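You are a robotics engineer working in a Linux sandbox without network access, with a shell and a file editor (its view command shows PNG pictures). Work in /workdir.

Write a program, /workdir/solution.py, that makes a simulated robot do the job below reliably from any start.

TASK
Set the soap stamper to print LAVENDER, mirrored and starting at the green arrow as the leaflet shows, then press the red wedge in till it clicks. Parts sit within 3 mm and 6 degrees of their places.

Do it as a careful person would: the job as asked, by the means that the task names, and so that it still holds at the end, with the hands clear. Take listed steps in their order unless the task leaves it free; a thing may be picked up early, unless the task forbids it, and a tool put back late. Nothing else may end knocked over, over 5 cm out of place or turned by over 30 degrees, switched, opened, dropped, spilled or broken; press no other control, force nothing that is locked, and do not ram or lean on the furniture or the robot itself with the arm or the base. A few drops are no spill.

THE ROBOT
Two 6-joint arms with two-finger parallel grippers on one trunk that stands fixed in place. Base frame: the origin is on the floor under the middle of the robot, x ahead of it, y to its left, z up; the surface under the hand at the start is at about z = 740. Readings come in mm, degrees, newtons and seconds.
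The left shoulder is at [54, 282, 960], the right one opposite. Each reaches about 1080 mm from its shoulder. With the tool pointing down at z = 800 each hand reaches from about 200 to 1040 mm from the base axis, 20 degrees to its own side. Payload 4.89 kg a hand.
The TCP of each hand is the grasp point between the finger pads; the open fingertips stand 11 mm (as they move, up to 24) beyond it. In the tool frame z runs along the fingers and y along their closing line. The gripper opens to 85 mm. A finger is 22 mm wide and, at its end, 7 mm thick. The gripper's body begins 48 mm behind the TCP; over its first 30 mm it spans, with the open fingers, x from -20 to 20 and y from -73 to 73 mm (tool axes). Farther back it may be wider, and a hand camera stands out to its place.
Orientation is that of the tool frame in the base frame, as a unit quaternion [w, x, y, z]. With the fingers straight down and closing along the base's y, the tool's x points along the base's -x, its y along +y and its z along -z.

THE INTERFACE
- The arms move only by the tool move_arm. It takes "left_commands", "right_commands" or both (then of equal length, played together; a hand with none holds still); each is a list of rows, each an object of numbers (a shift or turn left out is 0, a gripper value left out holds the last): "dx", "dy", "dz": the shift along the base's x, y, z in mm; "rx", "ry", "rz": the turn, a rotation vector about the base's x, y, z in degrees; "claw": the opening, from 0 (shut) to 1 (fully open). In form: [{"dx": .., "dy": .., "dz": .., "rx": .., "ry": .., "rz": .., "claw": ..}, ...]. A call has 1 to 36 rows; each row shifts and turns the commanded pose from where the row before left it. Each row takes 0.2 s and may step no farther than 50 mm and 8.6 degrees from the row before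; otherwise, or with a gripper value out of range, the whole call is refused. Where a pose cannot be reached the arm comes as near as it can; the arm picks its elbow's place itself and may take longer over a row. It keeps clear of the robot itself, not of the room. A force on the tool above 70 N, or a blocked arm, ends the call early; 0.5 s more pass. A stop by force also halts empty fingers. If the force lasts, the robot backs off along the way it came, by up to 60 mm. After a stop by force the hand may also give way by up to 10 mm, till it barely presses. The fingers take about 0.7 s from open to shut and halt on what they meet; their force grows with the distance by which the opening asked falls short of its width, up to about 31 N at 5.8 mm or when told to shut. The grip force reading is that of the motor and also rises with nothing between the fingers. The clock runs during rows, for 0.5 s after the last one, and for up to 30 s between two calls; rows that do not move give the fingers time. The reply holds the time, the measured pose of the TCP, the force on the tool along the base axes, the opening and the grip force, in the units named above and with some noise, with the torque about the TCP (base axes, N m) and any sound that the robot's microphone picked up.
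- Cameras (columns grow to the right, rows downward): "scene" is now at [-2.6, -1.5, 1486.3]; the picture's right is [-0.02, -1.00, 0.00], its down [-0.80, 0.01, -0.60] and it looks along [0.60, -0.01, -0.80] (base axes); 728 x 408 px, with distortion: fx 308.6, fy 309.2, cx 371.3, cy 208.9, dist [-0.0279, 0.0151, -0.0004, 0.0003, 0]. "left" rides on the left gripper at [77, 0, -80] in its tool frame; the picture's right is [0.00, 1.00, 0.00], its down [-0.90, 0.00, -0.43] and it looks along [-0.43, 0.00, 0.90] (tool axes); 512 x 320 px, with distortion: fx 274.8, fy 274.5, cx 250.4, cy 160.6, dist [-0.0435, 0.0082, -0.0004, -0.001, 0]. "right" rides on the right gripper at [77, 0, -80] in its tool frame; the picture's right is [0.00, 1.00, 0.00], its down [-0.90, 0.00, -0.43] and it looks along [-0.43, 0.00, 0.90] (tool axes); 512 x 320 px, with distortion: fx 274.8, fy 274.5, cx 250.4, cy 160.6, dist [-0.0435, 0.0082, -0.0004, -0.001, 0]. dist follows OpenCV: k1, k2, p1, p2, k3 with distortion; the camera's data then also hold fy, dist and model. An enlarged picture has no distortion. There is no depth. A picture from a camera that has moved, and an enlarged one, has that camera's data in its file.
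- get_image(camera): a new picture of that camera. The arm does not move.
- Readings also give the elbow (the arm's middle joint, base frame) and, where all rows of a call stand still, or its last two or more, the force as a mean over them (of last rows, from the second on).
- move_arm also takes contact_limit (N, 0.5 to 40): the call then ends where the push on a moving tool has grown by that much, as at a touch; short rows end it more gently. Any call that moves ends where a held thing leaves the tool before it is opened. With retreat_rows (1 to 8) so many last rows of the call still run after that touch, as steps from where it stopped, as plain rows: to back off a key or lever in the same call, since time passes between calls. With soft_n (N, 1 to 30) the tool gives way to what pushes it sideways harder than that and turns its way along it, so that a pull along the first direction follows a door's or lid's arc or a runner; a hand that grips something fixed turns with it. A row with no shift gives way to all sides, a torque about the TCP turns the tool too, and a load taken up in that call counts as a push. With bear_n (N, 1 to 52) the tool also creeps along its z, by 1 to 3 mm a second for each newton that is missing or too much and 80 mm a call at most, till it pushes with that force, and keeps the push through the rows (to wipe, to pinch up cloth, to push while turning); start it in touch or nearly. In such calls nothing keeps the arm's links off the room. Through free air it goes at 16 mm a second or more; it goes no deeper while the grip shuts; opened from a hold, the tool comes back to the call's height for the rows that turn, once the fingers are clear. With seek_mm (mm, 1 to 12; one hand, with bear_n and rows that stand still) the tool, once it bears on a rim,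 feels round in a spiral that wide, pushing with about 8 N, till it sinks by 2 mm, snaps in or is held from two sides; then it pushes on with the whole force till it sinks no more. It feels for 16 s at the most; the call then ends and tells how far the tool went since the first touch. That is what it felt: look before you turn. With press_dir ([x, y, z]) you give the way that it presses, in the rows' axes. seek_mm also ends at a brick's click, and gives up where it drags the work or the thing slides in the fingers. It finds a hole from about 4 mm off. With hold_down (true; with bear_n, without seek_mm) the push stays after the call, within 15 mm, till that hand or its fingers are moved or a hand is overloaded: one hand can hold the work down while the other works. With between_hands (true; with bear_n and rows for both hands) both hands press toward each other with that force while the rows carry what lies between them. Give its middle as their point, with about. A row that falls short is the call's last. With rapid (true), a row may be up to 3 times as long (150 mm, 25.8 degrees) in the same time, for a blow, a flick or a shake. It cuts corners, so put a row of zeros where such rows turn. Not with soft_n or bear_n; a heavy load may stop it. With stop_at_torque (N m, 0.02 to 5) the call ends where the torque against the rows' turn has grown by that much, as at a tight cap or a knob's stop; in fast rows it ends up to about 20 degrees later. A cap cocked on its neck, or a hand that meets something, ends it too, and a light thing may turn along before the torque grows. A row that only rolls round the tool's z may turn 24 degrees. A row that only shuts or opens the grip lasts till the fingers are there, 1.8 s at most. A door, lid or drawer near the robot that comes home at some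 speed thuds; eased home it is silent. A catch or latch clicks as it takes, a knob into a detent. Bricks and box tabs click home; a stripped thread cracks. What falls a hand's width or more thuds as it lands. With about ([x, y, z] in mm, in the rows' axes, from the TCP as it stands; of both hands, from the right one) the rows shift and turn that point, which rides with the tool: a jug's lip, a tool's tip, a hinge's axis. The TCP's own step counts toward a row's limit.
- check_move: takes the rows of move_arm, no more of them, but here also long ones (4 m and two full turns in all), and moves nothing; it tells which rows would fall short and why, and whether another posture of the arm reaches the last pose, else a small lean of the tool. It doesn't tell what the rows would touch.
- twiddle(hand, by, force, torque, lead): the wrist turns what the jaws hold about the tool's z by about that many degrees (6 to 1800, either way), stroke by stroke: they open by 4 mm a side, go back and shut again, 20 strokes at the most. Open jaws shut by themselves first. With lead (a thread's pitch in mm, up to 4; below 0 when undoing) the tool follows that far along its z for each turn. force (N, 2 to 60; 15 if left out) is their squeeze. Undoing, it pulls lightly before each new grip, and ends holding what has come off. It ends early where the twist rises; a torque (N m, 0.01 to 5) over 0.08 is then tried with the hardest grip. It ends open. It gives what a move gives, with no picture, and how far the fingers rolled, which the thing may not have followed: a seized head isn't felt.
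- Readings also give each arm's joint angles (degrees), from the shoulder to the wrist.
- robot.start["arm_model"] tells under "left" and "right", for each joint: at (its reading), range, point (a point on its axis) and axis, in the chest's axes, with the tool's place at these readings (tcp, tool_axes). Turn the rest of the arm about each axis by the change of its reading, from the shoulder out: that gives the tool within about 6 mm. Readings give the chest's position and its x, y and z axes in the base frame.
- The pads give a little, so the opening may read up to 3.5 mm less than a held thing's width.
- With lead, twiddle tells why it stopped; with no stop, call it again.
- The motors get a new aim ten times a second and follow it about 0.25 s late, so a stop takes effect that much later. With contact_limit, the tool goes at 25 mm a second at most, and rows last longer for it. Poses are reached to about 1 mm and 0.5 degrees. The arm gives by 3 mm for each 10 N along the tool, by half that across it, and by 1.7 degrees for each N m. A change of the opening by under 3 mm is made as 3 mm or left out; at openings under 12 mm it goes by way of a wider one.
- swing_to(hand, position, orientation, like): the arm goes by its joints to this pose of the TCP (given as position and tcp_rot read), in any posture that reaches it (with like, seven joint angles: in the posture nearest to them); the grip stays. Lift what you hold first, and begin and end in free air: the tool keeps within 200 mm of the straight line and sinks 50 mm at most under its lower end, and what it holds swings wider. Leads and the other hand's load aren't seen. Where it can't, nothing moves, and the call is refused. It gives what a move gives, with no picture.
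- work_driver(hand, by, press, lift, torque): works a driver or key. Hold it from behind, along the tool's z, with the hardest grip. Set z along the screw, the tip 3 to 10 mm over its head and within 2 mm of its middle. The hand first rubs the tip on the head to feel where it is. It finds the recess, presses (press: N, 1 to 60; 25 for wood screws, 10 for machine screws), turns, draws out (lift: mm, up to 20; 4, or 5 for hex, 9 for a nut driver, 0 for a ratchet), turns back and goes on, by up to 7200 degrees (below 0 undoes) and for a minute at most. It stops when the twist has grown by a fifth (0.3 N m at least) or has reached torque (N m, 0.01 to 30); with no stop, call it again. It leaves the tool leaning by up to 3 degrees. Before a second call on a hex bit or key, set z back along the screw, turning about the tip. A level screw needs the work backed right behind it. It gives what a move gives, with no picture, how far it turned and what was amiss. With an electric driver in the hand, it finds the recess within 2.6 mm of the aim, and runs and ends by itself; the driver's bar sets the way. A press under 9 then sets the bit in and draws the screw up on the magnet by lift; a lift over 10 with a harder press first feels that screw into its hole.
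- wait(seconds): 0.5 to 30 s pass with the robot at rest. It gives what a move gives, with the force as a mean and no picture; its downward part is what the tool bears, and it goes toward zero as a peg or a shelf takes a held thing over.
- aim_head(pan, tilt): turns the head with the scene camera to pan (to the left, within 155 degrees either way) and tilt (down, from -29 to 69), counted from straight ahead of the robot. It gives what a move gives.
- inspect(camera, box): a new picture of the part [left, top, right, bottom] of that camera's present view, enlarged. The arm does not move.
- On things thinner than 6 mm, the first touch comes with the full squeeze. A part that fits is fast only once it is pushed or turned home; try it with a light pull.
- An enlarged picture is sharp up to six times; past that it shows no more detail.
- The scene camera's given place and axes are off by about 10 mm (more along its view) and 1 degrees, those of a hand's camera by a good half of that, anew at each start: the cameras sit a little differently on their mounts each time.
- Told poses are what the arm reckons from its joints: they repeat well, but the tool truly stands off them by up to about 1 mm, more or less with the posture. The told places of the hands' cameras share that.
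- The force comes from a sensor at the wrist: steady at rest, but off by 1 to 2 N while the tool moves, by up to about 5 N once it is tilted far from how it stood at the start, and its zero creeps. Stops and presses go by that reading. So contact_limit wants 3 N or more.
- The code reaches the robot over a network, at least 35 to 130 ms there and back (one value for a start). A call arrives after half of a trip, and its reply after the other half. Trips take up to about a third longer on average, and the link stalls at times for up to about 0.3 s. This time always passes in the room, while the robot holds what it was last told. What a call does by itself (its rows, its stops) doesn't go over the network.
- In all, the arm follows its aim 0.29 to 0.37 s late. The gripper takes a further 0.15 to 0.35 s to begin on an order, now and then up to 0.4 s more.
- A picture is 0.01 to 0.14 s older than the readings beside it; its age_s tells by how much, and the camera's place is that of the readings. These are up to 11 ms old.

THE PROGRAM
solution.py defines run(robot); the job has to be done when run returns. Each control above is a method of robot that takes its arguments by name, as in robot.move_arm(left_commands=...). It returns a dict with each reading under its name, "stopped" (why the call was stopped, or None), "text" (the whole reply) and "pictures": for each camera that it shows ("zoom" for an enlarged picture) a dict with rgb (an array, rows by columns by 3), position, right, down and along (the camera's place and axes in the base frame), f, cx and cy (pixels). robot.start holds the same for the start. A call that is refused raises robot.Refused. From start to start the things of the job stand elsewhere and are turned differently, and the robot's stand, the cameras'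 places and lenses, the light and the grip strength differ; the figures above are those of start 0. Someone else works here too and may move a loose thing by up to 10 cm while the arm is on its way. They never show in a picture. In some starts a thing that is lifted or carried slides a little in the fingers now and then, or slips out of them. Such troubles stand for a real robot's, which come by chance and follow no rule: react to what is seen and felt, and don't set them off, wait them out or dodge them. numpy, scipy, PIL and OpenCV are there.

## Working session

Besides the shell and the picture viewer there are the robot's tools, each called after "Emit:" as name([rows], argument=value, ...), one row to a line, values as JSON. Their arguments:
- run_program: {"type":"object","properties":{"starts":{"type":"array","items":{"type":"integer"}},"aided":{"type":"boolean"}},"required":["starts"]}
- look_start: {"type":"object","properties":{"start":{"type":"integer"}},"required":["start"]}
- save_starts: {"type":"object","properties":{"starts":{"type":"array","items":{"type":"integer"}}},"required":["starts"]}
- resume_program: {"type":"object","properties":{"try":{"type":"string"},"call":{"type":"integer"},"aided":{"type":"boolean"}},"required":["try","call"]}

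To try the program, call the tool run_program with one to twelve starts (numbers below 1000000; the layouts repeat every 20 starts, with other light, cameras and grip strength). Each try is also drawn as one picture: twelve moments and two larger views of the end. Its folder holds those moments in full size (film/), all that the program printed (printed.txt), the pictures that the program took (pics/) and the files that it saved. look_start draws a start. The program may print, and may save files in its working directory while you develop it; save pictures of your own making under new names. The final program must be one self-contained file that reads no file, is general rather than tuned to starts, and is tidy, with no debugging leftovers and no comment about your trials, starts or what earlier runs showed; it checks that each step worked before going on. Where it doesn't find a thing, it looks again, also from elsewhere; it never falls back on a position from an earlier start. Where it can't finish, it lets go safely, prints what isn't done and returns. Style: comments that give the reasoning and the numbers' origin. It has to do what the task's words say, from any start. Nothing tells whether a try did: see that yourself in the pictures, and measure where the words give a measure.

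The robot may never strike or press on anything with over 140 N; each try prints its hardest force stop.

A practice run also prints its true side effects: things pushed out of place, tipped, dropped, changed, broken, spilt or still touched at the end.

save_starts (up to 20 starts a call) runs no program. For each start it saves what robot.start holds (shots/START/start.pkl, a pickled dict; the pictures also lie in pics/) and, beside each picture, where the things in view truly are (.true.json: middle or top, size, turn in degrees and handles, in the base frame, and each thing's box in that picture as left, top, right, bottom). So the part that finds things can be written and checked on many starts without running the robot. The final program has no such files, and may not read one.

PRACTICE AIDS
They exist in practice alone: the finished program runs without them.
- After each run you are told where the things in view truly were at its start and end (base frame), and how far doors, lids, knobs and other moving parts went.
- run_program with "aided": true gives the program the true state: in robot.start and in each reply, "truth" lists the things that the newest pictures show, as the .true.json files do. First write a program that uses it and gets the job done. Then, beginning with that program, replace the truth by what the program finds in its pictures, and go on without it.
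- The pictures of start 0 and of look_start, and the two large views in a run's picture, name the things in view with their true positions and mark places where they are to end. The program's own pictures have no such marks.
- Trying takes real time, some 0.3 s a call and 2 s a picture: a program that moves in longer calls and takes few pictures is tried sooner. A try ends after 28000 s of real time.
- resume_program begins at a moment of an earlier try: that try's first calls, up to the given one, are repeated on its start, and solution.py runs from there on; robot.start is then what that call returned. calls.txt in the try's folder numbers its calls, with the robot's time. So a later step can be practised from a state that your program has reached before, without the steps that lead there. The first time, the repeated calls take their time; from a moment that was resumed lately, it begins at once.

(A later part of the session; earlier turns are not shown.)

```bash
cd /workdir && cat dev/p2_vision.py
```

```text
# ------------------------------------------------------------------ seeing

class Picture:
    """A picture with its camera. fix leads from the camera's told pose to its true one."""

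    def __init__(self, data, fix=np.eye(4), blinds=()):
        self.rgb = cv2.GaussianBlur(np.asarray(data["rgb"], np.float32), (0, 0), 0.7)
        self.told = np.eye(4)
        self.told[:3] = np.c_[data["right"], data["down"], data["along"], data["position"]]
        self.pose = self.told @ fix
        self.focal = np.array([data["f"], data.get("fy", data["f"])])
        self.centre = np.array([data["cx"], data["cy"]])
        self.k1, self.k2 = data.get("dist", (0, 0))[:2]
        self.blinds = list(blinds)

    @property
    def eye(self):
        return self.pose[:3, 3]

    def project(self, points, pose=None):
        pose = self.pose if pose is None else pose
        p = (np.asarray(points, float) - pose[:3, 3]) @ pose[:3, :3]
        u = p[..., :2] / np.maximum(p[..., 2:], 1.0)
        r2 = np.minimum((u ** 2).sum(-1, keepdims=True), 2.5)
        return u * (1 + self.k1 * r2 + self.k2 * r2 ** 2) * self.focal + self.centre

    def colours(self, points):
        """The colours at an array of rows by columns of points; NaN outside the picture."""
        return cv2.remap(self.rgb, self.project(points).astype(np.float32), None, cv2.INTER_LINEAR,
                         borderValue=(np.nan,) * 3)

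    def shows(self, points, blinds=()):
        """Which of the points lie in the picture with nothing known in front of them."""
        u = self.project(points)
        seen = (u > 1).all(-1) & (u < np.array(self.rgb.shape[1::-1]) - 2).all(-1)
        for box in [*self.blinds, *blinds]:
            seen &= ~box.hides(self.eye, points)
        return seen


class Edges:
    """Points on an outline, with their outward normals and the tint that is stronger inside (None: any)."""

    def __init__(self, points, normals, tint):
        self.points, self.normals, self.tint = np.array(points, float), np.array(normals, float), tint

    @staticmethod
    def of_lines(lines, z, tint, step=1.0, trim=1.0):
        points, normals = [], []
        for a, b in np.array(lines, float):
            length = norm(b - a)
            along = (b - a) / length
            for s in np.linspace(trim, length - trim, max(2, int(length / step))):
                points.append([*(a + s * along), z])
                normals.append([along[1], -along[0], 0])
        return Edges(points, normals, tint)

    @staticmethod
    def of_polygon(polygon, z, tint, step=1.0):
        return Edges.of_lines(list(zip(polygon, polygon[1:] + polygon[:1])), z, tint, step)

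    def part(self, keep):
        return Edges(self.points[keep], self.normals[keep], self.tint)

    def moved(self, pose):
        return Edges(apply(pose, self.points), self.normals @ pose[:3, :3].T, self.tint)

    def shown(self, picture, pose, blinds=()):
        return self.part(picture.shows(apply(pose, self.points), blinds))

    def facing(self, picture, pose):
        """How wide a wall of 1 mm under each point looks from the camera; below 0 it is hidden."""
        way = apply(inv(pose), picture.eye) - self.points
        return (way * self.normals).sum(1) / way[:, 2]


def stroke_distance(letter, points):
    best = np.full(points.shape[:-1], np.inf)
    for line in STROKES[letter]:
        for a, b in zip(np.array(line[:-1]), np.array(line[1:])):
            t = np.clip((points[..., :2] - a) @ (b - a) / ((b - a) @ (b - a)), 0, 1)
            best = np.minimum(best, norm(points[..., :2] - a - t[..., None] * (b - a), axis=-1))
    return best


def glyph_edges(letter):
    """The outline of a letter: the flanks and round ends of its strokes, where these lie free."""
    lines = [pair for line in STROKES[letter] for a, b in zip(line, line[1:]) for pair in ((a, b), (b, a))]
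    flanks = Edges.of_lines(lines, GLYPH_Z, CREAM, step=0.6, trim=0.0)
    ends = np.array([(*p, GLYPH_Z) for p in sorted({p for line in STROKES[letter] for p in line})])
    angle = np.radians(np.arange(0, 360, 30))
    normals = np.r_[flanks.normals, np.tile(np.c_[np.cos(angle), np.sin(angle), 0 * angle], (len(ends), 1))]
    points = np.r_[flanks.points, np.repeat(ends, len(angle), 0)] + STROKE_RADIUS * normals
    free = stroke_distance(letter, points + 0.7 * normals) > STROKE_RADIUS + 0.68
    return Edges(points, normals, CREAM).part(free)


GLYPH_EDGES = {letter: glyph_edges(letter) for letter in STROKES}
GLYPH_IMAGES = {letter: np.clip(STROKE_RADIUS + 0.5 - stroke_distance(letter, grid(6, 8.5, 0.5)), 0, 1)
                .astype(np.float32) for letter in STROKES}
RIM_EDGES = Edges.of_polygon(corners(*RIM), RIM_Z, BRASS)
MARK_EDGES = [Edges.of_polygon(ARROW, MARK_Z, GREEN), Edges.of_polygon(corners(*RED_MARK), MARK_Z, RED)]


def find_edges(picture, edges, pose, reach):
    """How far along its normal each point's edge truly lies, and whether there is a clear one."""
    offsets = np.linspace(-reach - 0.3, reach + 0.3, 41)
    across = apply(pose, edges.points[:, None] + offsets[:, None] * edges.normals[:, None])
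    colours = picture.colours(across)
    k = max(1, round(0.2 / (offsets[1] - offsets[0])))
    step = np.nan_to_num(colours[:, :-2 * k] - colours[:, 2 * k:])
    drop = norm(step, axis=-1) if edges.tint is None else step @ np.array(edges.tint, np.float32)
    offsets = offsets[k:-k]
    best = (drop * (1 - 0.4 * np.minimum((offsets / reach) ** 2, 2))).argmax(1)     # of two alike, the nearer
    peak = drop[np.arange(len(drop)), best]
    weight = np.maximum(drop - 0.6 * peak[:, None], 0) * (abs(offsets - offsets[best, None]) < 0.6) + 1e-9
    clear = peak > max(4.0, 0.25 * np.percentile(peak, 70))     # 4 grey levels are more than the grain
    return (weight * offsets).sum(1) / weight.sum(1), clear


def fit_edges(picture, groups, pose, slack, reaches):
    """Move a model till its edges lie on the picture's.

    slack is how far the pose may be off, as a twist in its own frame; 0 fixes a coordinate.
    Gives the pose and the share of the points that lie within 0.4 mm of an edge.
    """
    groups = [edges for edges in groups if len(edges.points)]
    free = np.flatnonzero(slack)
    v = np.zeros(6)
    for reach in reaches:
        now = pose @ twist(v)
        points, found, normals = [np.zeros((0, 3))], [np.zeros((0, 3))], [np.zeros((0, 3))]
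        for edges in groups:
            shift, clear = find_edges(picture, edges, now, reach)
            points.append(edges.points[clear])
            normals.append(edges.normals[clear])
            found.append(points[-1] + shift[clear, None] * normals[-1])
        points, found, normals = map(np.concatenate, (points, found, normals))
        if len(points) < 12:
            return pose, 0.0
        # gauge turns a miss in the picture into mm along the edge's normal.
        pixels = picture.project(apply(now, found))
        along = picture.project(apply(now, found + np.cross(normals, [0, 0, 1]))) - pixels
        gauge = np.c_[-along[:, 1], along[:, 0]]
        gauge /= (gauge * (picture.project(apply(now, found + normals)) - pixels)).sum(1)[:, None]

        def misses(x):
            v[free] = x
            return ((picture.project(apply(pose @ twist(v), points)) - pixels) * gauge).sum(1)

        def costs(x, scale=0.2 * reach):
            # Cauchy's loss lets stray edges go; the slack counts like a point that is good to 0.2 mm.
            off = misses(x) / scale
            return np.r_[scale * np.sign(off) * np.sqrt(np.log1p(off ** 2)), 0.2 * x / np.array(slack)[free]]

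        off = misses(least_squares(costs, v[free], max_nfev=20).x)
    return pose @ twist(v), (abs(off) < 0.4).sum() / sum(len(e.points) for e in groups)


STANDING = (3, 3, 0, 0, 0, 5)       # slack of a thing that stands on a known level
ANY_LEVEL = (6, 6, 10, 0, 0, 5)     # the same, seen by a camera that isn't calibrated yet
HELD = (0.05, 0.5, 3, 0, 3, 1)      # slack of a block between the pads


def top_edges(picture, kind, pose):
    """The edges on a block's top that can be trusted from this camera."""
    if kind == WEDGE:
        top = Edges.of_polygon(corners(*WEDGE_SIZE[:2] / 2), WEDGE_SIZE[2], RED, 0.5)
        crease = top.facing(picture, pose) > 0.03       # where a red side shows, only the brightness changes
        return [top.part(~crease), Edges(top.points[crease], top.normals[crease], None)]
    # Where the letter's wall shows, the light decides whether its top or its foot makes the edge.
    # And an edge is sure to stand out only where the dark face lies behind it.
    glyph = GLYPH_EDGES[kind]
    way = apply(inv(pose), picture.eye) - glyph.points
    behind = glyph.points - way * (GLYPH_Z - BLOCK[2]) / way[:, 2:]
    return [glyph.part((glyph.facing(picture, pose) < 0.15) & (abs(behind[:, :2]) < BLOCK[:2] / 2 - 0.4).all(1))]


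def side_edges(picture, pose, half, z):
    """The level edges at that height on those sides of a block that face the camera."""
    edges = Edges.of_polygon(corners(*half), z, None, 0.5)
    return edges.part(edges.facing(picture, pose) > 0.2).shown(picture, pose)


def fit_block(picture, kind, pose, slack=STANDING, alone=False):
    """The exact pose of a standing letter or wedge from one that is a few mm off, or None."""
    groups = [*top_edges(picture, kind, pose)]
    if alone and kind != WEDGE:
        groups.append(side_edges(picture, pose, BLOCK[:2] / 2, BRASS_SIDE[1]))
    reaches = (5, 3, 1.5, 0.8, 0.6) if kind == WEDGE else (2, 1.5, 0.8, 0.6)
    pose, support = fit_edges(picture, groups, pose, slack, reaches)
    # Edges can line up by chance, so the whole top has to look right too.
    if kind == WEDGE:
        alike = wedge_like(picture.colours(apply(pose, grid(5, 8, 1, WEDGE_SIZE[2])))).mean() > 0.3
    else:
        score, letter, _ = read_letter(picture, [pose], 1)
        alike = letter == kind and score > 0.9 * GOOD_MATCH
    return pose if support > 0.7 and alike else None


def held_edges(picture, kind, pose):
    """The edges of a block that show between the fingers."""
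    half = size_of(kind)[:2] / 2
    if kind != WEDGE:
        return top_edges(picture, kind, pose) + [side_edges(picture, pose, half, z) for z in BRASS_SIDE]
    top = Edges.of_polygon(corners(*half - (0, TAPER)), WEDGE_SIZE[2], None, 0.5)
    return [top.part(top.normals[:, 0] > 0.5), top.part(top.normals[:, 0] < -0.5),
            side_edges(picture, pose, half - TAPER, 0)]


def fit_held(picture, kind, pose):
    """The pose of a block between the pads that was last at pose, or None.

    One view tells distance poorly. But a block that slips follows its weight: it sinks, and it
    tips about the pads. Those two motions can be told well.
    """
    pad = frame(z=BLOCK[2] - 5)
    best, best_support = None, 0.75
    for down, tip in itertools.product((0, 2.5, 5, 7.5, -2.5), (0, -7, 7)):
        start = pose @ pad @ frame(z=-down) @ pitch(tip)
        groups = [edges.moved(inv(pad)) for edges in held_edges(picture, kind, start @ inv(pad))]
        fitted, support = fit_edges(picture, groups, start, HELD, (1.5, 0.8, 0.6))
        if support > best_support:
            best, best_support = fitted @ inv(pad), support + 0.03      # of two alike, the smaller slip
        if support > 0.92:
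            break
    return best


def read_letter(picture, poses, spread):
    """Match all letters within spread mm of each pose. Gives the best: score, letter and pose."""
    best = (0.0, None, None)
    patch = grid(6 + spread, 8.5 + spread, 0.5, GLYPH_Z)
    for pose in poses:
        green = np.nan_to_num(picture.colours(apply(pose, patch))[..., 1])
        for letter, image in GLYPH_IMAGES.items():
            _, score, _, (i, j) = cv2.minMaxLoc(cv2.matchTemplate(green, image, cv2.TM_CCOEFF_NORMED))
            if score > best[0]:
                best = (score, letter, pose @ frame(i / 2 - spread, j / 2 - spread))
    return best


GOOD_MATCH = 0.75           # a letter matches itself with over 0.85, anything else stays under 0.7


def peaks(image, least, radius):
    """Row and column of the local maxima over least, the highest first."""
    image = np.nan_to_num(image).copy()
    while image.max() > least:
        row, column = np.unravel_index(image.argmax(), image.shape)
        yield row, column
        cv2.circle(image, (int(column), int(row)), radius, 0, -1)


def disc(radius):
    return cv2.getStructuringElement(cv2.MORPH_ELLIPSE, (2 * radius + 1, 2 * radius + 1))


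def ramp(value, low, high):
    return np.clip((value - low) / (high - low), 0, 1)


def wedge_like(colours):
    r, g, b = np.moveaxis(np.nan_to_num(colours), -1, 0)
    return ramp((r - 2 * g + b) / (r + 30), 0.2, 0.35)      # the wedge has over 0.4, the cases' wood under 0.17


def arrow_like(colours):
    r, g, _ = np.moveaxis(np.nan_to_num(colours), -1, 0)
    return ramp((g - r) / (g + 30), 0.05, 0.2)              # all else has more red than green, or is grey


def brass_like(colours):
    _, g, b = np.moveaxis(colours, -1, 0)
    return ramp((g - b) / (g + 10), 0.4, 0.6)               # brass has about 0.7, any wood under 0.4


def on_dark_face(picture, letter, pose):
    """A bright corner, as round the red mark, passes for an L. But a block's face is far darker than its letter."""
    patch = grid(6, 8.5, 1, GLYPH_Z)
    red, distance = np.nan_to_num(picture.colours(apply(pose, patch))[..., 0]), stroke_distance(letter, patch)
    face, ink = np.median(red[distance > 2 * STROKE_RADIUS]), np.median(red[distance < STROKE_RADIUS / 2])
    return face < 0.55 * ink        # a face has under 0.45 of the letter's red, a red ground over 0.6


def find_letters(picture, middle, half, foot_z, slack=STANDING):
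    """All upright letters round middle whose feet stand at foot_z, as (letter, pose)."""
    plane = apply(frame(*middle[:2], foot_z), grid(half, half, 0.5, GLYPH_Z))
    green = np.nan_to_num(picture.colours(plane)[..., 1])
    ground = cv2.morphologyEx(green, cv2.MORPH_OPEN, disc(6))       # wipes out the 2.4 mm strokes, even if blurred
    strokes = ((green > 1.3 * ground + 10) & (ground > 0)).astype(np.float32)
    reads = [read_letter(picture, [frame(*plane[at][:2], foot_z, yaw) for yaw in range(0, 360, 6)], 6)
             for at in itertools.islice(peaks(cv2.GaussianBlur(strokes, (0, 0), 10), 0.08, 26), 30)]
    found = []
    for score, letter, pose in sorted(reads, key=lambda read: -read[0]):
        if score > GOOD_MATCH and all(norm(pose[:2, 3] - other[:2, 3]) > 13 for _, other in found):
            pose = fit_block(picture, letter, pose, slack)
            # The fingers have bright corners on a dark ground too.
            if pose is not None and on_dark_face(picture, letter, pose) and picture.shows(apply(pose, (0, 0, GLYPH_Z))):
                found.append((letter, pose))
    return found


def find_wedges(picture, middle, half, foot_z):
    """The upright wedge, seen from above, as a list of (WEDGE, pose)."""
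    plane = apply(frame(*middle[:2], foot_z), grid(half, half, 0.5, WEDGE_SIZE[2]))
    red = (wedge_like(picture.colours(plane)) > 0.5).astype(np.uint8)
    found = []
    for outline in cv2.findContours(cv2.morphologyEx(red, cv2.MORPH_OPEN, disc(3)),
                                    cv2.RETR_EXTERNAL, cv2.CHAIN_APPROX_SIMPLE)[0]:
        if 200 < cv2.contourArea(outline) / 4 < 800:                    # the top alone has 280 mm2
            (column, row), _, angle = cv2.minAreaRect(outline)
            poses = [fit_block(picture, WEDGE, frame(*plane[round(row), round(column), :2], foot_z, yaw))
                     for yaw in (angle, angle + 90)]
            found += [(WEDGE, pose) for pose in poses if pose is not None][:1]
    return found


def paper_round(picture, place, middle):
    """The share of paper in a ring round place, where middle lies amid mostly bare table.

    The leaflet's drawings look like the real things, but have paper all round them. In any
    light that is far less yellow than the table.
    """
    def yellowness(points):
        r, g, b = np.moveaxis(picture.colours(points), -1, 0)
        return np.log((r + g + 20) / (2 * b + 20))

    angle = np.radians(np.arange(0, 360, 5))
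    ring = place + 105 * np.dstack([np.cos(angle), np.sin(angle), 0 * angle])   # just wider than a case or the stamper
    return np.mean(yellowness(ring) < 0.6 * np.nanmedian(yellowness(middle + grid(200, 200, 10))))


def find_cases(picture, middle, half):
    """Middles of the left and the right type case, each 130 x 110 mm of dark brown on the light table, or None."""
    plane = apply(frame(*middle), grid(half, half, 4, CASE[2]))
    r, g, b = np.nan_to_num(picture.colours(plane)).transpose(2, 0, 1)
    table = cv2.morphologyEx(g, cv2.MORPH_CLOSE, np.ones((45, 45), np.uint8))
    brown = (g < 0.6 * table) & (r > 1.15 * g) & (g > b) & (r - g > 0.6 * (g - b))
    share = cv2.GaussianBlur(cv2.blur(brown.astype(np.float32), (25, 25)), (0, 0), 3)
    # A case is over 0.7 brown and the stamper up to 0.5; a drawing has over 0.4 of paper round it.
    places = [plane[at] for at in peaks(share, 0.55, 30) if paper_round(picture, plane[at], middle) < 0.3]
    # The cases stand side by side, with room for the stamper between them and the leaflet behind them.
    pairs = [(left, right) for left, right in itertools.permutations(places, 2)
             if left[1] - right[1] > 2 * (CASE[1] + BASE[1]) > abs(left[0] - right[0])]
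    return min(pairs, key=lambda pair: sum(norm(place - middle) for place in pair), default=None)


def find_stampers(picture, middle, half):
    """Rough poses of what looks like the brass frame with its two marks, the likeliest first."""
    step, margin = 2.0, 46          # the pattern reaches 46 steps from its middle
    plane = apply(frame(*middle), grid(half + margin * step, half + margin * step, step))
    _, g, b = np.moveaxis(picture.colours(plane + (0, 0, RIM_Z)), -1, 0)
    yellow = np.nan_to_num((g - b) / (g + 60), nan=np.nanmedian((g - b) / (g + 60)))
    base = picture.colours(plane + (0, 0, MARK_Z))
    yaws = np.arange(0, 360, 3)
    scores = []
    for yaw in yaws:
        p = apply(frame(yaw=-yaw), grid(margin * step, margin * step, step))[..., :2]
        outside = (abs(p) - RIM).max(-1)
        rails, band = (outside < 0) & (outside > -7), (outside > 1) & (outside < 12)
        arrow, mark = (norm(p - spot, axis=-1) < 4.5 for spot in (ARROW_MIDDLE, RED_MARK[2:]))
        brass, green, red = (cv2.filter2D(image, -1, pattern) for image, pattern in (
            (yellow, rails / rails.sum() - band / band.sum()),
            (arrow_like(base), arrow / arrow.sum()), (wedge_like(base), mark / mark.sum())))
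        # The frame scores up to 0.3, and the marks as much; glare can hide the one, and letters the other.
        scores.append(brass + 0.15 * green * (1 + red))     # red alone may be the wedge
    scores, plane = np.array(scores)[:, margin:-margin, margin:-margin], plane[margin:-margin, margin:-margin]
    poses = [frame(*plane[row, column], yaws[scores[:, row, column].argmax()])
             for row, column in itertools.islice(peaks(scores.max(0), 0.06, 40), 6)]
    return [pose for pose in poses if paper_round(picture, pose[:3, 3], middle) < 0.45]


def fit_stamper(picture, pose, line):
    """The stamper's exact pose from one that is a few mm off, or None.

    line holds the blocks in it, as (kind, pose in the stamper's frame).
    """
    blocks = [box_of(kind, pose @ place, 0.5) for kind, place in line]
    brass = Box.around(pose, RIM[0] + 0.5, RIM[1] + 0.5, MARK_Z, RIM_Z)
    groups = [RIM_EDGES.shown(picture, pose, blocks)]
    groups += [edges.shown(picture, pose, [brass, *blocks]) for edges in MARK_EDGES]
    groups += [top_edges(picture, kind, pose @ place)[0].moved(place).shown(picture, pose)
               for kind, place in line if kind != WEDGE]
    groups = [edges for edges in groups if len(edges.points)]
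    # The long sides would agree with any shift along the line, so the edges across it are judged apart.
    across = np.concatenate([abs(edges.normals[:, 0]) > 0.2 for edges in groups] or [[]])
    if across.sum() < 30 or len(across) < 70:
        return None
    # Glare can turn the brass white, so once the frame is nearly in place any step in colour counts.
    fine = [Edges(edges.points, edges.normals, None) if edges.tint == BRASS else edges for edges in groups]
    best, best_support = None, 0.68      # a true fit has over 0.75, a false one about 0.5 to 0.6
    for along in (0, -4, 4, -8, 8):
        fitted, _ = fit_edges(picture, groups, pose @ frame(along), STANDING, (3.5, 2))
        fitted, _ = fit_edges(picture, fine, fitted, (3, 3, 0.5, 0, 0, 3), (1.2, 0.7))
        found = [find_edges(picture, edges, fitted, 1.0) for edges in fine]
        good = np.concatenate([clear & (abs(shift) < 0.5) for shift, clear in found])
        support = min(good[across].mean(), good[~across].mean())
        if support > best_support:
            best, best_support = fitted, support
        if support > 0.8:
            break
    return best


def shows_marks(picture, pose):
    """Whether the green arrow or the red mark is where this pose of the stamper has it."""
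    arrow = picture.colours(apply(pose @ frame(*ARROW_MIDDLE), grid(4, 1.5, 1, MARK_Z)))
    mark = picture.colours(apply(pose @ frame(*RED_MARK[2:]), grid(5, 2.5, 1, MARK_Z)))
    return max(arrow_like(arrow).mean(), wedge_like(mark).mean()) > 0.4


def find_standing(pictures, middle, half, levels):
    """The blocks that stand upright with their feet at one of these nearby heights, as (kind, pose).

    One view leaves a block's level open; it is the one on which another view agrees.
    """
    found = []
    for picture in pictures:
        for kind, pose in (find_letters(picture, middle, half, levels[0])
                           + find_wedges(picture, middle, half, levels[0])):
            ray = apply(pose, (0, 0, top_of(kind))) - picture.eye
            for level, other in itertools.product(levels, pictures):
                guess = frame(*ray * (level - levels[0]) / ray[2]) @ pose
                if other is picture or any(norm(guess[:2, 3] - p[:2, 3]) < 13 for _, p in found):
                    continue
                second = fit_block(other, kind, guess)
                if second is not None and norm(second[:3, 3] - guess[:3, 3]) < 1.7:
                    found.append((kind, second))
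    return found
```

```bash
cd /workdir && cat dev/p2b_stray.py dev/p3_arm.py
```

```text
# ------------------------------------------------------------------ a block that lies anyhow

class Shape:
    """Sample points on the faces and edges of a block, about its middle."""

    def __init__(self, kind):
        half = size_of(kind) / 2
        self.middle = frame(z=half[2])
        levels = ((half[:2] - TAPER, 0), (half[:2], WEDGE_FOOT if kind == WEDGE else BRASS_SIDE[0]),
                  (half[:2], 2 * half[2]))
        sole, ankle, top = ([(x, y, z - half[2]) for x, y in corners(*size)] for size, z in levels)
        faces = [top, sole[::-1]] + [[low[i - 1], low[i], high[i], high[i - 1]]
                                     for low, high in ((sole, ankle), (ankle, top)) for i in range(4)]
        spots, beside = [], {}
        for face in faces:
            a, b, c, d = np.array(face)
            area = np.cross(c - a, d - b) / 2       # as a vector along the outward normal
            spots += [((a + b + c + d) / 20 + 0.8 * corner, area, face is top) for corner in (a, b, c, d)]
            spots += [((a + b + c + d) / 4, area, face is top)]
            beside.update({edge: area / norm(area) for edge in zip(face, face[1:] + face[:1])})
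        self.spots, self.areas, self.on_top = map(np.array, zip(*spots))
        points = []
        for a, b in (edge for edge in beside if edge[0] < edge[1]):
            along = np.subtract(b, a)
            count = int(np.ceil(norm(along) / 4))
            points += [(a + (i + 0.5) / count * along, along / count, (beside[a, b], beside[b, a]))
                       for i in range(count)]
        self.points, self.pieces, self.sides = map(np.array, zip(*points))
        self.sharp = (self.sides[:, 0] * self.sides[:, 1]).sum(1) < 0.5
        # Points on the letter count for, points on the dark face beside it against.
        self.glyph = grid(6, 8, 2, half[2] + 1).reshape(-1, 3)
        self.signs = np.zeros(len(self.glyph))
        if kind != WEDGE:
            distance = stroke_distance(kind, self.glyph)
            self.signs = (distance < 0.9) / np.sum(distance < 0.9) - (distance > 1.8) / np.sum(distance > 1.8)


class Evidence:
    """What one picture says for a block of some kind, with the stamper and the known blocks left out."""

    def __init__(self, picture, kind, stamper, blocks):
        def outline(points):
            return cv2.convexHull(picture.project(points).round().astype(np.int32))

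        self.picture = picture
        per_mm = picture.focal[0] / (picture.eye[2] - stamper[2, 3])
        rgb = cv2.GaussianBlur(picture.rgb, (0, 0), 0.25 * per_mm)
        body = wedge_like(rgb) if kind == WEDGE else brass_like(rgb)
        # A letter is about 3 times as bright as the face round it, and a 4 mm disc doesn't fit into its strokes.
        green = np.log(rgb[..., 1] + 20)
        self.ink = ramp(cv2.morphologyEx(green, cv2.MORPH_TOPHAT, disc(round(2 * per_mm))), 0.25, 0.7)
        self.ink *= 1 - brass_like(rgb)
        face = body if kind == WEDGE else cv2.dilate(self.ink, disc(round(3.5 * per_mm)))
        self.likeness = np.dstack([body, face]).astype(np.float32)
        # An edge counts by its share of the steepest slope within 1 mm, so that faint ones count too.
        slopes = [cv2.Sobel(np.log(rgb + 20), -1, *order, scale=per_mm / 8) for order in ((1, 0), (0, 1))]
        steepest = cv2.dilate(norm(np.dstack(slopes), axis=-1), disc(round(per_mm)))
        self.slopes = [slope / (steepest[..., None] + 0.08) for slope in slopes]

        alike = np.zeros(body.shape, np.uint8)      # the stamper's own part of the block's colour
        cv2.fillConvexPoly(alike, outline(
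            Box.around(stamper @ frame(*RED_MARK[2:]), RED_MARK[0] + 1, RED_MARK[1] + 1, MARK_Z, MARK_Z).corners()
            if kind == WEDGE else Box.around(stamper, RIM[0] + 1, RIM[1] + 1, MARK_Z, RIM_Z).corners()), 1)
        self.likeness[alike > 0, 0] *= 0.25
        for size, z in ((RIM, MARK_Z), (RIM, RIM_Z), (CHANNEL, RIM_Z), (CHANNEL, 0)):
            line = Edges.of_polygon(corners(*size), z, None, step=10).points
            for slope in self.slopes:
                cv2.polylines(slope, [outline(apply(stamper, line))], True, (0,) * 3, round(1.5 * per_mm))
        for box in [*blocks, *picture.blinds]:
            for image in (self.likeness, self.ink, *self.slopes):
                cv2.fillConvexPoly(image, outline(box.corners()), (0,) * 3)

    def scores(self, shape, turns, middles):
        """How well colours, edges and the letter bear out each of these poses of the shape."""
        def pixels(points):
            return self.picture.project(points @ turns.transpose(0, 2, 1) + middles[:, None]).astype(np.float32)

        def read(image, at):
            return cv2.remap(image, at, None, cv2.INTER_LINEAR)

        way = np.einsum("nji,nj->ni", turns, self.picture.eye - middles)
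        seen = np.maximum(way @ shape.areas.T, 0)
        likeness = read(self.likeness, pixels(shape.spots))
        colour = (np.where(shape.on_top, likeness[..., 1], likeness[..., 0]) * seen).sum(1) / seen.sum(1)

        at = pixels(shape.points)
        along = pixels(shape.points + shape.pieces) - at
        slope = norm(read(self.slopes[0], at) * along[..., 1:] - read(self.slopes[1], at) * along[..., :1], axis=-1)
        fronts = (np.einsum("nk,mik->nmi", way, shape.sides) > 0).sum(-1)
        shown = (fronts == 1) | (fronts == 2) & shape.sharp         # the outline, and the creases within it
        edge = (shown * slope).sum(1) / (shown * norm(along, axis=-1)).sum(1)
        letter = read(self.ink, pixels(shape.glyph)) @ shape.signs * ramp(way[:, 2] / norm(way, axis=1), 0.1, 0.5)
        return 0.4 * colour + 0.6 * edge + 0.4 * letter


GOOD_STRAY = 0.28           # in close views a block scores over 0.3, even on brass; mere background about 0.2


def find_stray(views, kind, middle, half, solids):
    """The pose of a block that lies anyhow within half of middle, on top of these solids, and its score.

    Many guesses are drawn where all views have the block's colours; the best are refined by trial and error.
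    """
    shape, chance = Shape(kind), np.random.default_rng(0)
    quarter_turns = Rotation.create_group("O")
    plane = apply(frame(*middle[:2]), grid(half + 30, half + 30, 1))
    ground = cv2.erode(np.max([solid.top_under(plane) for solid in solids], axis=0).astype(np.float32), disc(2))

    def clearance(turns, middles):
        points = shape.points @ turns.transpose(0, 2, 1) + middles[:, None]
        at = (points - plane[0, 0])[..., :2].astype(np.float32)
        return (points[..., 2] - cv2.remap(ground, at, None, cv2.INTER_NEAREST, borderMode=cv2.BORDER_REPLICATE)).min(1)

    def best_of(turns, middles, groups):
        matrices = turns.as_matrix()
        scores = np.mean([view.scores(shape, matrices, middles) for view in views], axis=0)
        scores -= 0.03 * np.maximum(abs(clearance(matrices, middles) + 1.5) - 4, 0)     # a pocket is 5 mm deep
        best = scores.reshape(groups, -1).argmax(1) + np.arange(groups) * (len(scores) // groups)
        best = best[np.argsort(-scores[best])]
        return turns[best], middles[best], scores[best]

    cells = np.dstack([plane[..., :2], ground + 15])[30:-30, 30:-30]
    weight = np.prod([cv2.remap(view.likeness.max(-1), view.picture.project(cells).astype(np.float32), None,
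                                cv2.INTER_LINEAR) + 0.02 for view in views], axis=0).ravel().astype(float)
    count = 12000
    tilt = chance.normal(0, 30, (count, 3)) * (chance.random((count, 1)) < 0.5)
    turns = (Rotation.from_rotvec(tilt, degrees=True) * Rotation.from_euler("z", chance.uniform(0, 2, (count, 1)))
             * quarter_turns[chance.integers(24, size=count)])
    middles = chance.choice(cells.reshape(-1, 3), count, p=weight / weight.sum())
    middles[:, 2] -= clearance(turns.as_matrix(), middles)
    turns, middles, scores = best_of(turns, middles, 200)
    for spread, kept in zip(np.geomspace(2.5, 0.15, 50), np.geomspace(200, 6, 50).astype(int)):
        tries = 2000 // kept
        parent = np.repeat(np.arange(kept), tries)
        change = spread * chance.normal(size=(len(parent), 6)) * chance.uniform(0, 1.5, (len(parent), 1))
        swap = quarter_turns[chance.integers(24, size=len(parent))].as_rotvec()     # another face uppermost
        swap *= chance.random((len(parent), 1)) < 0.2
        change[::tries], swap[::tries] = 0, 0
        turns, middles, scores = best_of(
            Rotation.from_rotvec(5 * change[:, 3:], degrees=True) * turns[parent] * Rotation.from_rotvec(swap),
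            middles[parent] + change[:, :3], kept)
    return twist([*middles[0], *turns[0].as_rotvec(degrees=True)]) @ inv(shape.middle), scores[0]


def stamper_solids(pose):
    """The base, the channel's floor and the four walls round it."""
    (x, y), (u, v) = RIM, CHANNEL
    walls = [Box(pose @ frame(yaw=yaw), (*low, 0), (*high, RIM_Z))
             for yaw in (0, 180) for low, high in (((-x, v), (x, y)), ((u, -y), (x, y)))]
    return [Box.around(pose, *BASE, -FLOOR_Z, MARK_Z), Box.around(pose, *RIM, MARK_Z, 0), *walls]


# ------------------------------------------------------------------ an arm

TIP = 24.0                  # the fingertips stand this far beyond the TCP when nearly shut
FINGER = (11.0, 7.0)        # a finger's half width and its thickness
FULL_OPENING = 85.0
EMPTY_WIDTH = 8.0           # no block is this thin
TOUCH = 6.0                 # a push that stands clear of the force reading's 1 to 2 N of error
GRIP_Z = 13.0               # fingertips over a gripped block's foot: 3 mm over the rim when it is seated
CLEAR_Z = FLOOR_Z + GLYPH_Z + 10    # over the table: clears the letters in the stamper
CAMERA_SLANT = 25.55        # with the tool leaning by this, its camera looks straight down
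STEEP_LEAN = 15.0           # it looks nearly so, and the wrist stays further from the leaflet
MOUNT = frame(77.1, 0, -80.4) @ pitch(-CAMERA_SLANT) @ frame(yaw=90)    # the camera's told pose on the tool
DOWN = pitch(180)           # the tool points down and closes along y


def tool(position, yaw, lean=0.0):
    return frame(*position, yaw) @ DOWN @ pitch(lean)


def row(shift=(0, 0, 0), turn=(0, 0, 0)):
    return dict(zip(("dx", "dy", "dz", "rx", "ry", "rz"), map(float, (*shift, *turn))))


def rows_along(poses):
    """Rows through these poses, and one at rest, so that the next picture is of the last pose."""
    return [row(b[:3, 3] - a[:3, 3], turn_of(b @ inv(a))) for a, b in zip(poses, poses[1:])] + [row()]


def solve_camera(views, places):
    """The error of a camera's mount, from letters that were seen from several poses.

    views holds (picture, letter's index, pixel), places the letters' rough places.
    Gives the fix, the letters' true height and the remaining miss in pixels.
    """
    def misses(v):
        points = np.c_[v[7:].reshape(-1, 2), np.full(len(places), v[6])]
        off = [picture.project(points[i], picture.told @ twist(v[:6])) - pixel for picture, i, pixel in views]
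        # The mount is told to about 6 mm and 0.6 degrees; a letter is found to about 0.2 pixels.
        return np.r_[np.ravel(off), 0.2 * v[:3] / 6, 0.2 * v[3:6] / 0.6]

    result = least_squares(misses, np.r_[np.zeros(6), places[0][2], np.ravel(places[:, :2])], loss="soft_l1")
    return twist(result.x[:6]), result.x[6], np.sqrt(np.mean(result.fun[:-6] ** 2))


class Arm:
    """One arm with its gripper and its camera."""

    def __init__(self, robot, side):
        self.robot, self.side = robot, side
        self.outward = 1 if side == "left" else -1
        self.reply = robot.start
        self.heard = ""             # the replies' texts, which name the sounds
        self.holding = False
        self.camera = robot.start["pictures"][side]
        self.offset = np.zeros(3)
        self.trust_camera(Picture(self.camera))
        self.fix = np.eye(4)        # the error of the camera's mount, once that is calibrated
        self.table = TABLE_Z
        self.case = None            # the pose of its type case, once that has been read
        # The arm moves in an upright plane through its first axis, and the tool hangs beside that plane.
        model = robot.start["arm_model"][side]
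        self.first_axis = np.array(model["point"][0][:2]) + robot.start["chest position"][:2]
        self.tool_offset = np.subtract(model["point"][6], model["point"][0]) @ model["axis"][1]
        self.roll_range = min(np.abs(model["range"][6]))
        points = np.array(model["point"])
        in_plane = points - np.outer(points @ model["axis"][1], model["axis"][1])
        self.shoulder_z = points[1, 2] + robot.start["chest position"][2]
        self.length = norm(in_plane[3] - in_plane[1]) + norm(in_plane[4] - in_plane[3])
        self.wrist_link = abs((model["tcp"] - points[5]) @ model["axis"][5])
        self.hand_length = abs((model["tcp"] - points[5]) @ model["axis"][6])

    @property
    def pose(self):
        w, x, y, z = self.reply[self.side + "_tcp_rot"]
        pose = frame(*(self.offset + self.reply[self.side + "_position"]))
        pose[:3, :3] = Rotation.from_quat([x, y, z, w]).as_matrix()
        return pose

    def trust_camera(self, picture):
        """The TCP's reading stands up to 2 mm off the camera's told pose, in which all is measured."""
        self.offset += (picture.told @ inv(MOUNT))[:3, 3] - self.position

    @property
    def position(self):
        return self.pose[:3, 3]

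    @property
    def width(self):
        return self.reply[self.side + "_width"]

    @property
    def force(self):
        return np.array(self.reply[self.side + "_force"])

    @property
    def safe_z(self):
        """The TCP's height at which a block in the fingers clears everything on the table."""
        return self.table + CLEAR_Z + GRIP_Z + TIP

    def easy_yaw(self, position):
        """The tool's yaw at this place with the wrist's last joint in the middle of its range."""
        x, y = position[:2] - self.first_axis
        return np.degrees(np.arctan2(y, x) - np.arcsin(self.tool_offset / np.hypot(x, y)))

    def split(self, pose):
        """A tool pose as position, yaw and lean vector. The yaw runs as the wrist's joint does."""
        upright = pose @ DOWN
        easy = self.easy_yaw(pose[:3, 3])
        yaw = easy + wrap(yaw_of(upright) - easy)
        return np.r_[pose[:3, 3], turn_of(frame(yaw=-yaw) @ upright)[:2], yaw]

    def roll_left(self, pose):
        """By how much the wrist's last joint stays short of its stop at this pose."""
        return self.roll_range - abs(self.split(pose)[5] - self.easy_yaw(pose[:3, 3]))

    def reach_left(self, pose):
        """By how much the arm is short of full stretch at this pose."""
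        wrist = apply(pose, (0, 0, -self.hand_length))
        plane = frame(*self.first_axis, self.shoulder_z, self.easy_yaw(wrist))
        (x, _, z), (u, _, w) = apply(inv(plane), wrist), (inv(plane) @ pose)[:3, 2]
        return self.length - norm([x, z] - self.wrist_link * np.array([-w, u]) / np.hypot(u, w))

    def play(self, rows, limit=None):
        """Run rows. With limit they end where the push has grown by that much; gives whether it did."""
        options = {"contact_limit": limit} if limit else {}
        for first in range(0, len(rows), 36):
            try:
                self.reply = self.robot.move_arm(**{self.side + "_commands": rows[first:first + 36]}, **options)
            except self.robot.Refused as refusal:
                raise Trouble(f"a move of the {self.side} arm was refused: {refusal}")
            self.heard += self.reply["text"]
            stopped = self.reply["stopped"]
            if self.holding and (self.width < EMPTY_WIDTH or "left the tool" in (stopped or "")):
                self.holding = False
                raise Dropped(f"the block slipped out of the {self.side} hand")
            if stopped and not limit:
                raise Trouble(f"the {self.side} arm was stopped: {stopped}")
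            if stopped:
                return True
        return False

    def go(self, goal, step=30.0, opening=None, limit=None):
        """Go straight to a pose through free air, easing in and out."""
        start, end = self.split(self.pose), self.split(goal)
        # A row may turn by 8.6 degrees; 7.5 leave room for lean and yaw not adding up exactly.
        count = int(max(norm(end[:3] - start[:3]) / step, norm(end[3:] - start[3:]) / 7.5)) + 1
        shares = np.cumsum([0, 0.5] + [1] * (count - 1) + [0.5] if count > 1 else [0, 1]) / count
        poses = [frame(*v[:3], v[5]) @ twist([0, 0, 0, v[3], v[4], 0])
                 for v in start + shares[:, None] * (end - start)]
        rows = rows_along(poses)
        if opening is not None and not self.holding:
            rows[0]["claw"] = opening / FULL_OPENING
        if self.play(rows, limit):
            raise Trouble(f"the {self.side} hand met something")
        # Poses are reached to about 1 mm and 0.5 degrees, so four times that is a failure.
        if norm(self.position - goal[:3, 3]) > 4 or norm(turn_of(self.pose @ inv(goal))) > 2:
            self.play(rows_along(poses[::-1]))      # later rows would start from the pose that is out of reach
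            raise Trouble(f"the {self.side} arm fell short of {goal[:3, 3].round()}")

    def settle(self, goal, across):
        """Take out the error along one direction. The joints move in steps that are worth up to 1 mm."""
        self.go(goal, step=10)
        for _ in range(2):
            error = (goal[:3, 3] - self.position) @ across
            if abs(error) > 0.6:
                self.play([row(error * across)])

    def shift(self, shift, step=10.0, limit=None):
        """Shift in rows of step mm. With limit, gives whether something was touched."""
        count = max(1, int(np.ceil(norm(shift) / step)))
        return self.play([row(np.array(shift) / count)] * count, limit)

    def set_opening(self, opening):
        self.holding = False
        self.play([{"claw": opening / FULL_OPENING}])

    def grip(self, least, most):
        """Shut the fingers on something whose width lies in that range."""
        before = self.width
        self.set_opening(0)
        width = self.width
        if not least - 3.5 < width < most + 1.5:    # the pads give by up to 3.5 mm
            self.set_opening(before)
            raise Trouble(f"the fingers shut to {width} mm, which isn't the block's width")
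        self.holding = True

    def rise_to(self, z):
        if self.position[2] < z - 1:
            self.go(at_height(self.pose, z), step=10)

    def travel(self, goal, opening=None):
        """Go to a pose by way of the safe height, and feel the way down from there."""
        self.rise_to(self.safe_z)
        self.go(at_height(goal, max(goal[2, 3], self.safe_z)), opening=opening)
        if goal[2, 3] < self.safe_z:
            self.go(goal, step=5, limit=TOUCH)

    def park(self):
        """Wait high up and to the side, where the other arm doesn't work."""
        home = tool((480, 400 * self.outward, TABLE_Z + 220), 0)
        if norm(self.position - home[:3, 3]) > 10:
            self.travel(home, opening=FULL_OPENING)

    def view_pose(self, point, yaw, lean, distance):
        """The tool pose from which the camera looks at point from that distance."""
        turned = tool((0, 0, 0), yaw, lean)
        pose = tool(point - apply(turned @ MOUNT @ self.fix, (0, 0, distance)), yaw, lean)
        inward = np.r_[self.first_axis - pose[:2, 3], 0] / norm(self.first_axis - pose[:2, 3])
        for _ in range(40):         # a view from a little aside will do
            if self.reach_left(pose) < 10:
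                pose = frame(*5 * inward) @ pose
        return at_height(pose, max(pose[2, 3], self.safe_z))

    def look(self, points):
        """A picture from the hand's camera, enlarged to these points as far as it stays sharp."""
        size = np.array(self.camera["rgb"].shape[1::-1])
        pixels = Picture(self.camera).project(points, self.pose @ MOUNT @ self.fix).clip(0, size)
        half = size / 2 * np.clip((np.ptp(pixels, axis=0) / size).max(), 1 / 5, 1)      # sharp up to 6 times
        middle = ((pixels.min(0) + pixels.max(0)) / 2).clip(half, size - half)
        box = [int(round(v)) for v in (*middle - half, *middle + half)]
        reply = self.robot.inspect(camera=self.side, box=box)
        # The fingers with their links, and the palm, each with a small margin.
        gap = self.width / 2
        blinds = [Box(self.pose, (-13, gap - 1, -60), (13, gap + 14, TIP + 2)),
                  Box(self.pose, (-13, -gap - 14, -60), (13, -gap + 1, TIP + 2)),
                  Box(self.pose, (-22, gap, -60), (22, 75, -8)), Box(self.pose, (-22, -75, -60), (22, -gap, -8))]
        picture = Picture(reply["pictures"]["zoom"], self.fix, blinds)
        self.trust_camera(picture)
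        return picture

    def calibrate(self, letters):
        """Find the camera's error and the table's height from more views of these letters. Gives the pictures.

        The told mount is off by many mm, and the channel leaves a block less than one.
        """
        places = np.array([(*pose[:2, 3], self.table + POCKET_Z + GLYPH_Z) for _, pose in letters])
        middle = (places.min(0) + places.max(0)) / 2
        # Turns show the camera's offset from the tool's axis, leans its height, shifts its angles.
        pictures = []
        for turn, lean, distance, aside in ((70, 0, 170, (35, 0)), (140, 15, 240, (0, 40)), (-70, 20, 170, (-35, 0)),
                                            (-140, 0, 220, (0, -40)), (0, 25, 170, (0, 0))):
            self.travel(self.view_pose(middle + (*aside, 0), self.easy_yaw(middle) + turn, lean, distance))
            pictures.append(self.look(square(middle, CASE[1])))
        # The letters are found more exactly once the camera is roughly right, hence two rounds.
        for slack in (ANY_LEVEL, STANDING):
            views = []
            for picture in pictures:
                for letter, pose in find_letters(picture, middle, 75, self.table + POCKET_Z, slack):
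                    seen = apply(pose, (0, 0, GLYPH_Z))
                    i = norm((places - seen)[:, :2], axis=1).argmin()
                    if letters[i][0] == letter:
                        views.append((picture, i, picture.project(seen)))
            if len(views) < 14:         # about half of the 5 x 5 or 5 x 6 that there are to be seen
                raise Trouble("the letters aren't where they were")
            fix, height, miss = solve_camera(views, places)
            if miss > 0.9:              # pixels: several times what finding a letter is good to
                raise Trouble("the views of the case don't agree")
            self.fix, self.table = fix, height - GLYPH_Z - POCKET_Z
            for picture in pictures:
                picture.pose = picture.told @ self.fix
        return pictures[::-1]           # the steepest first
```

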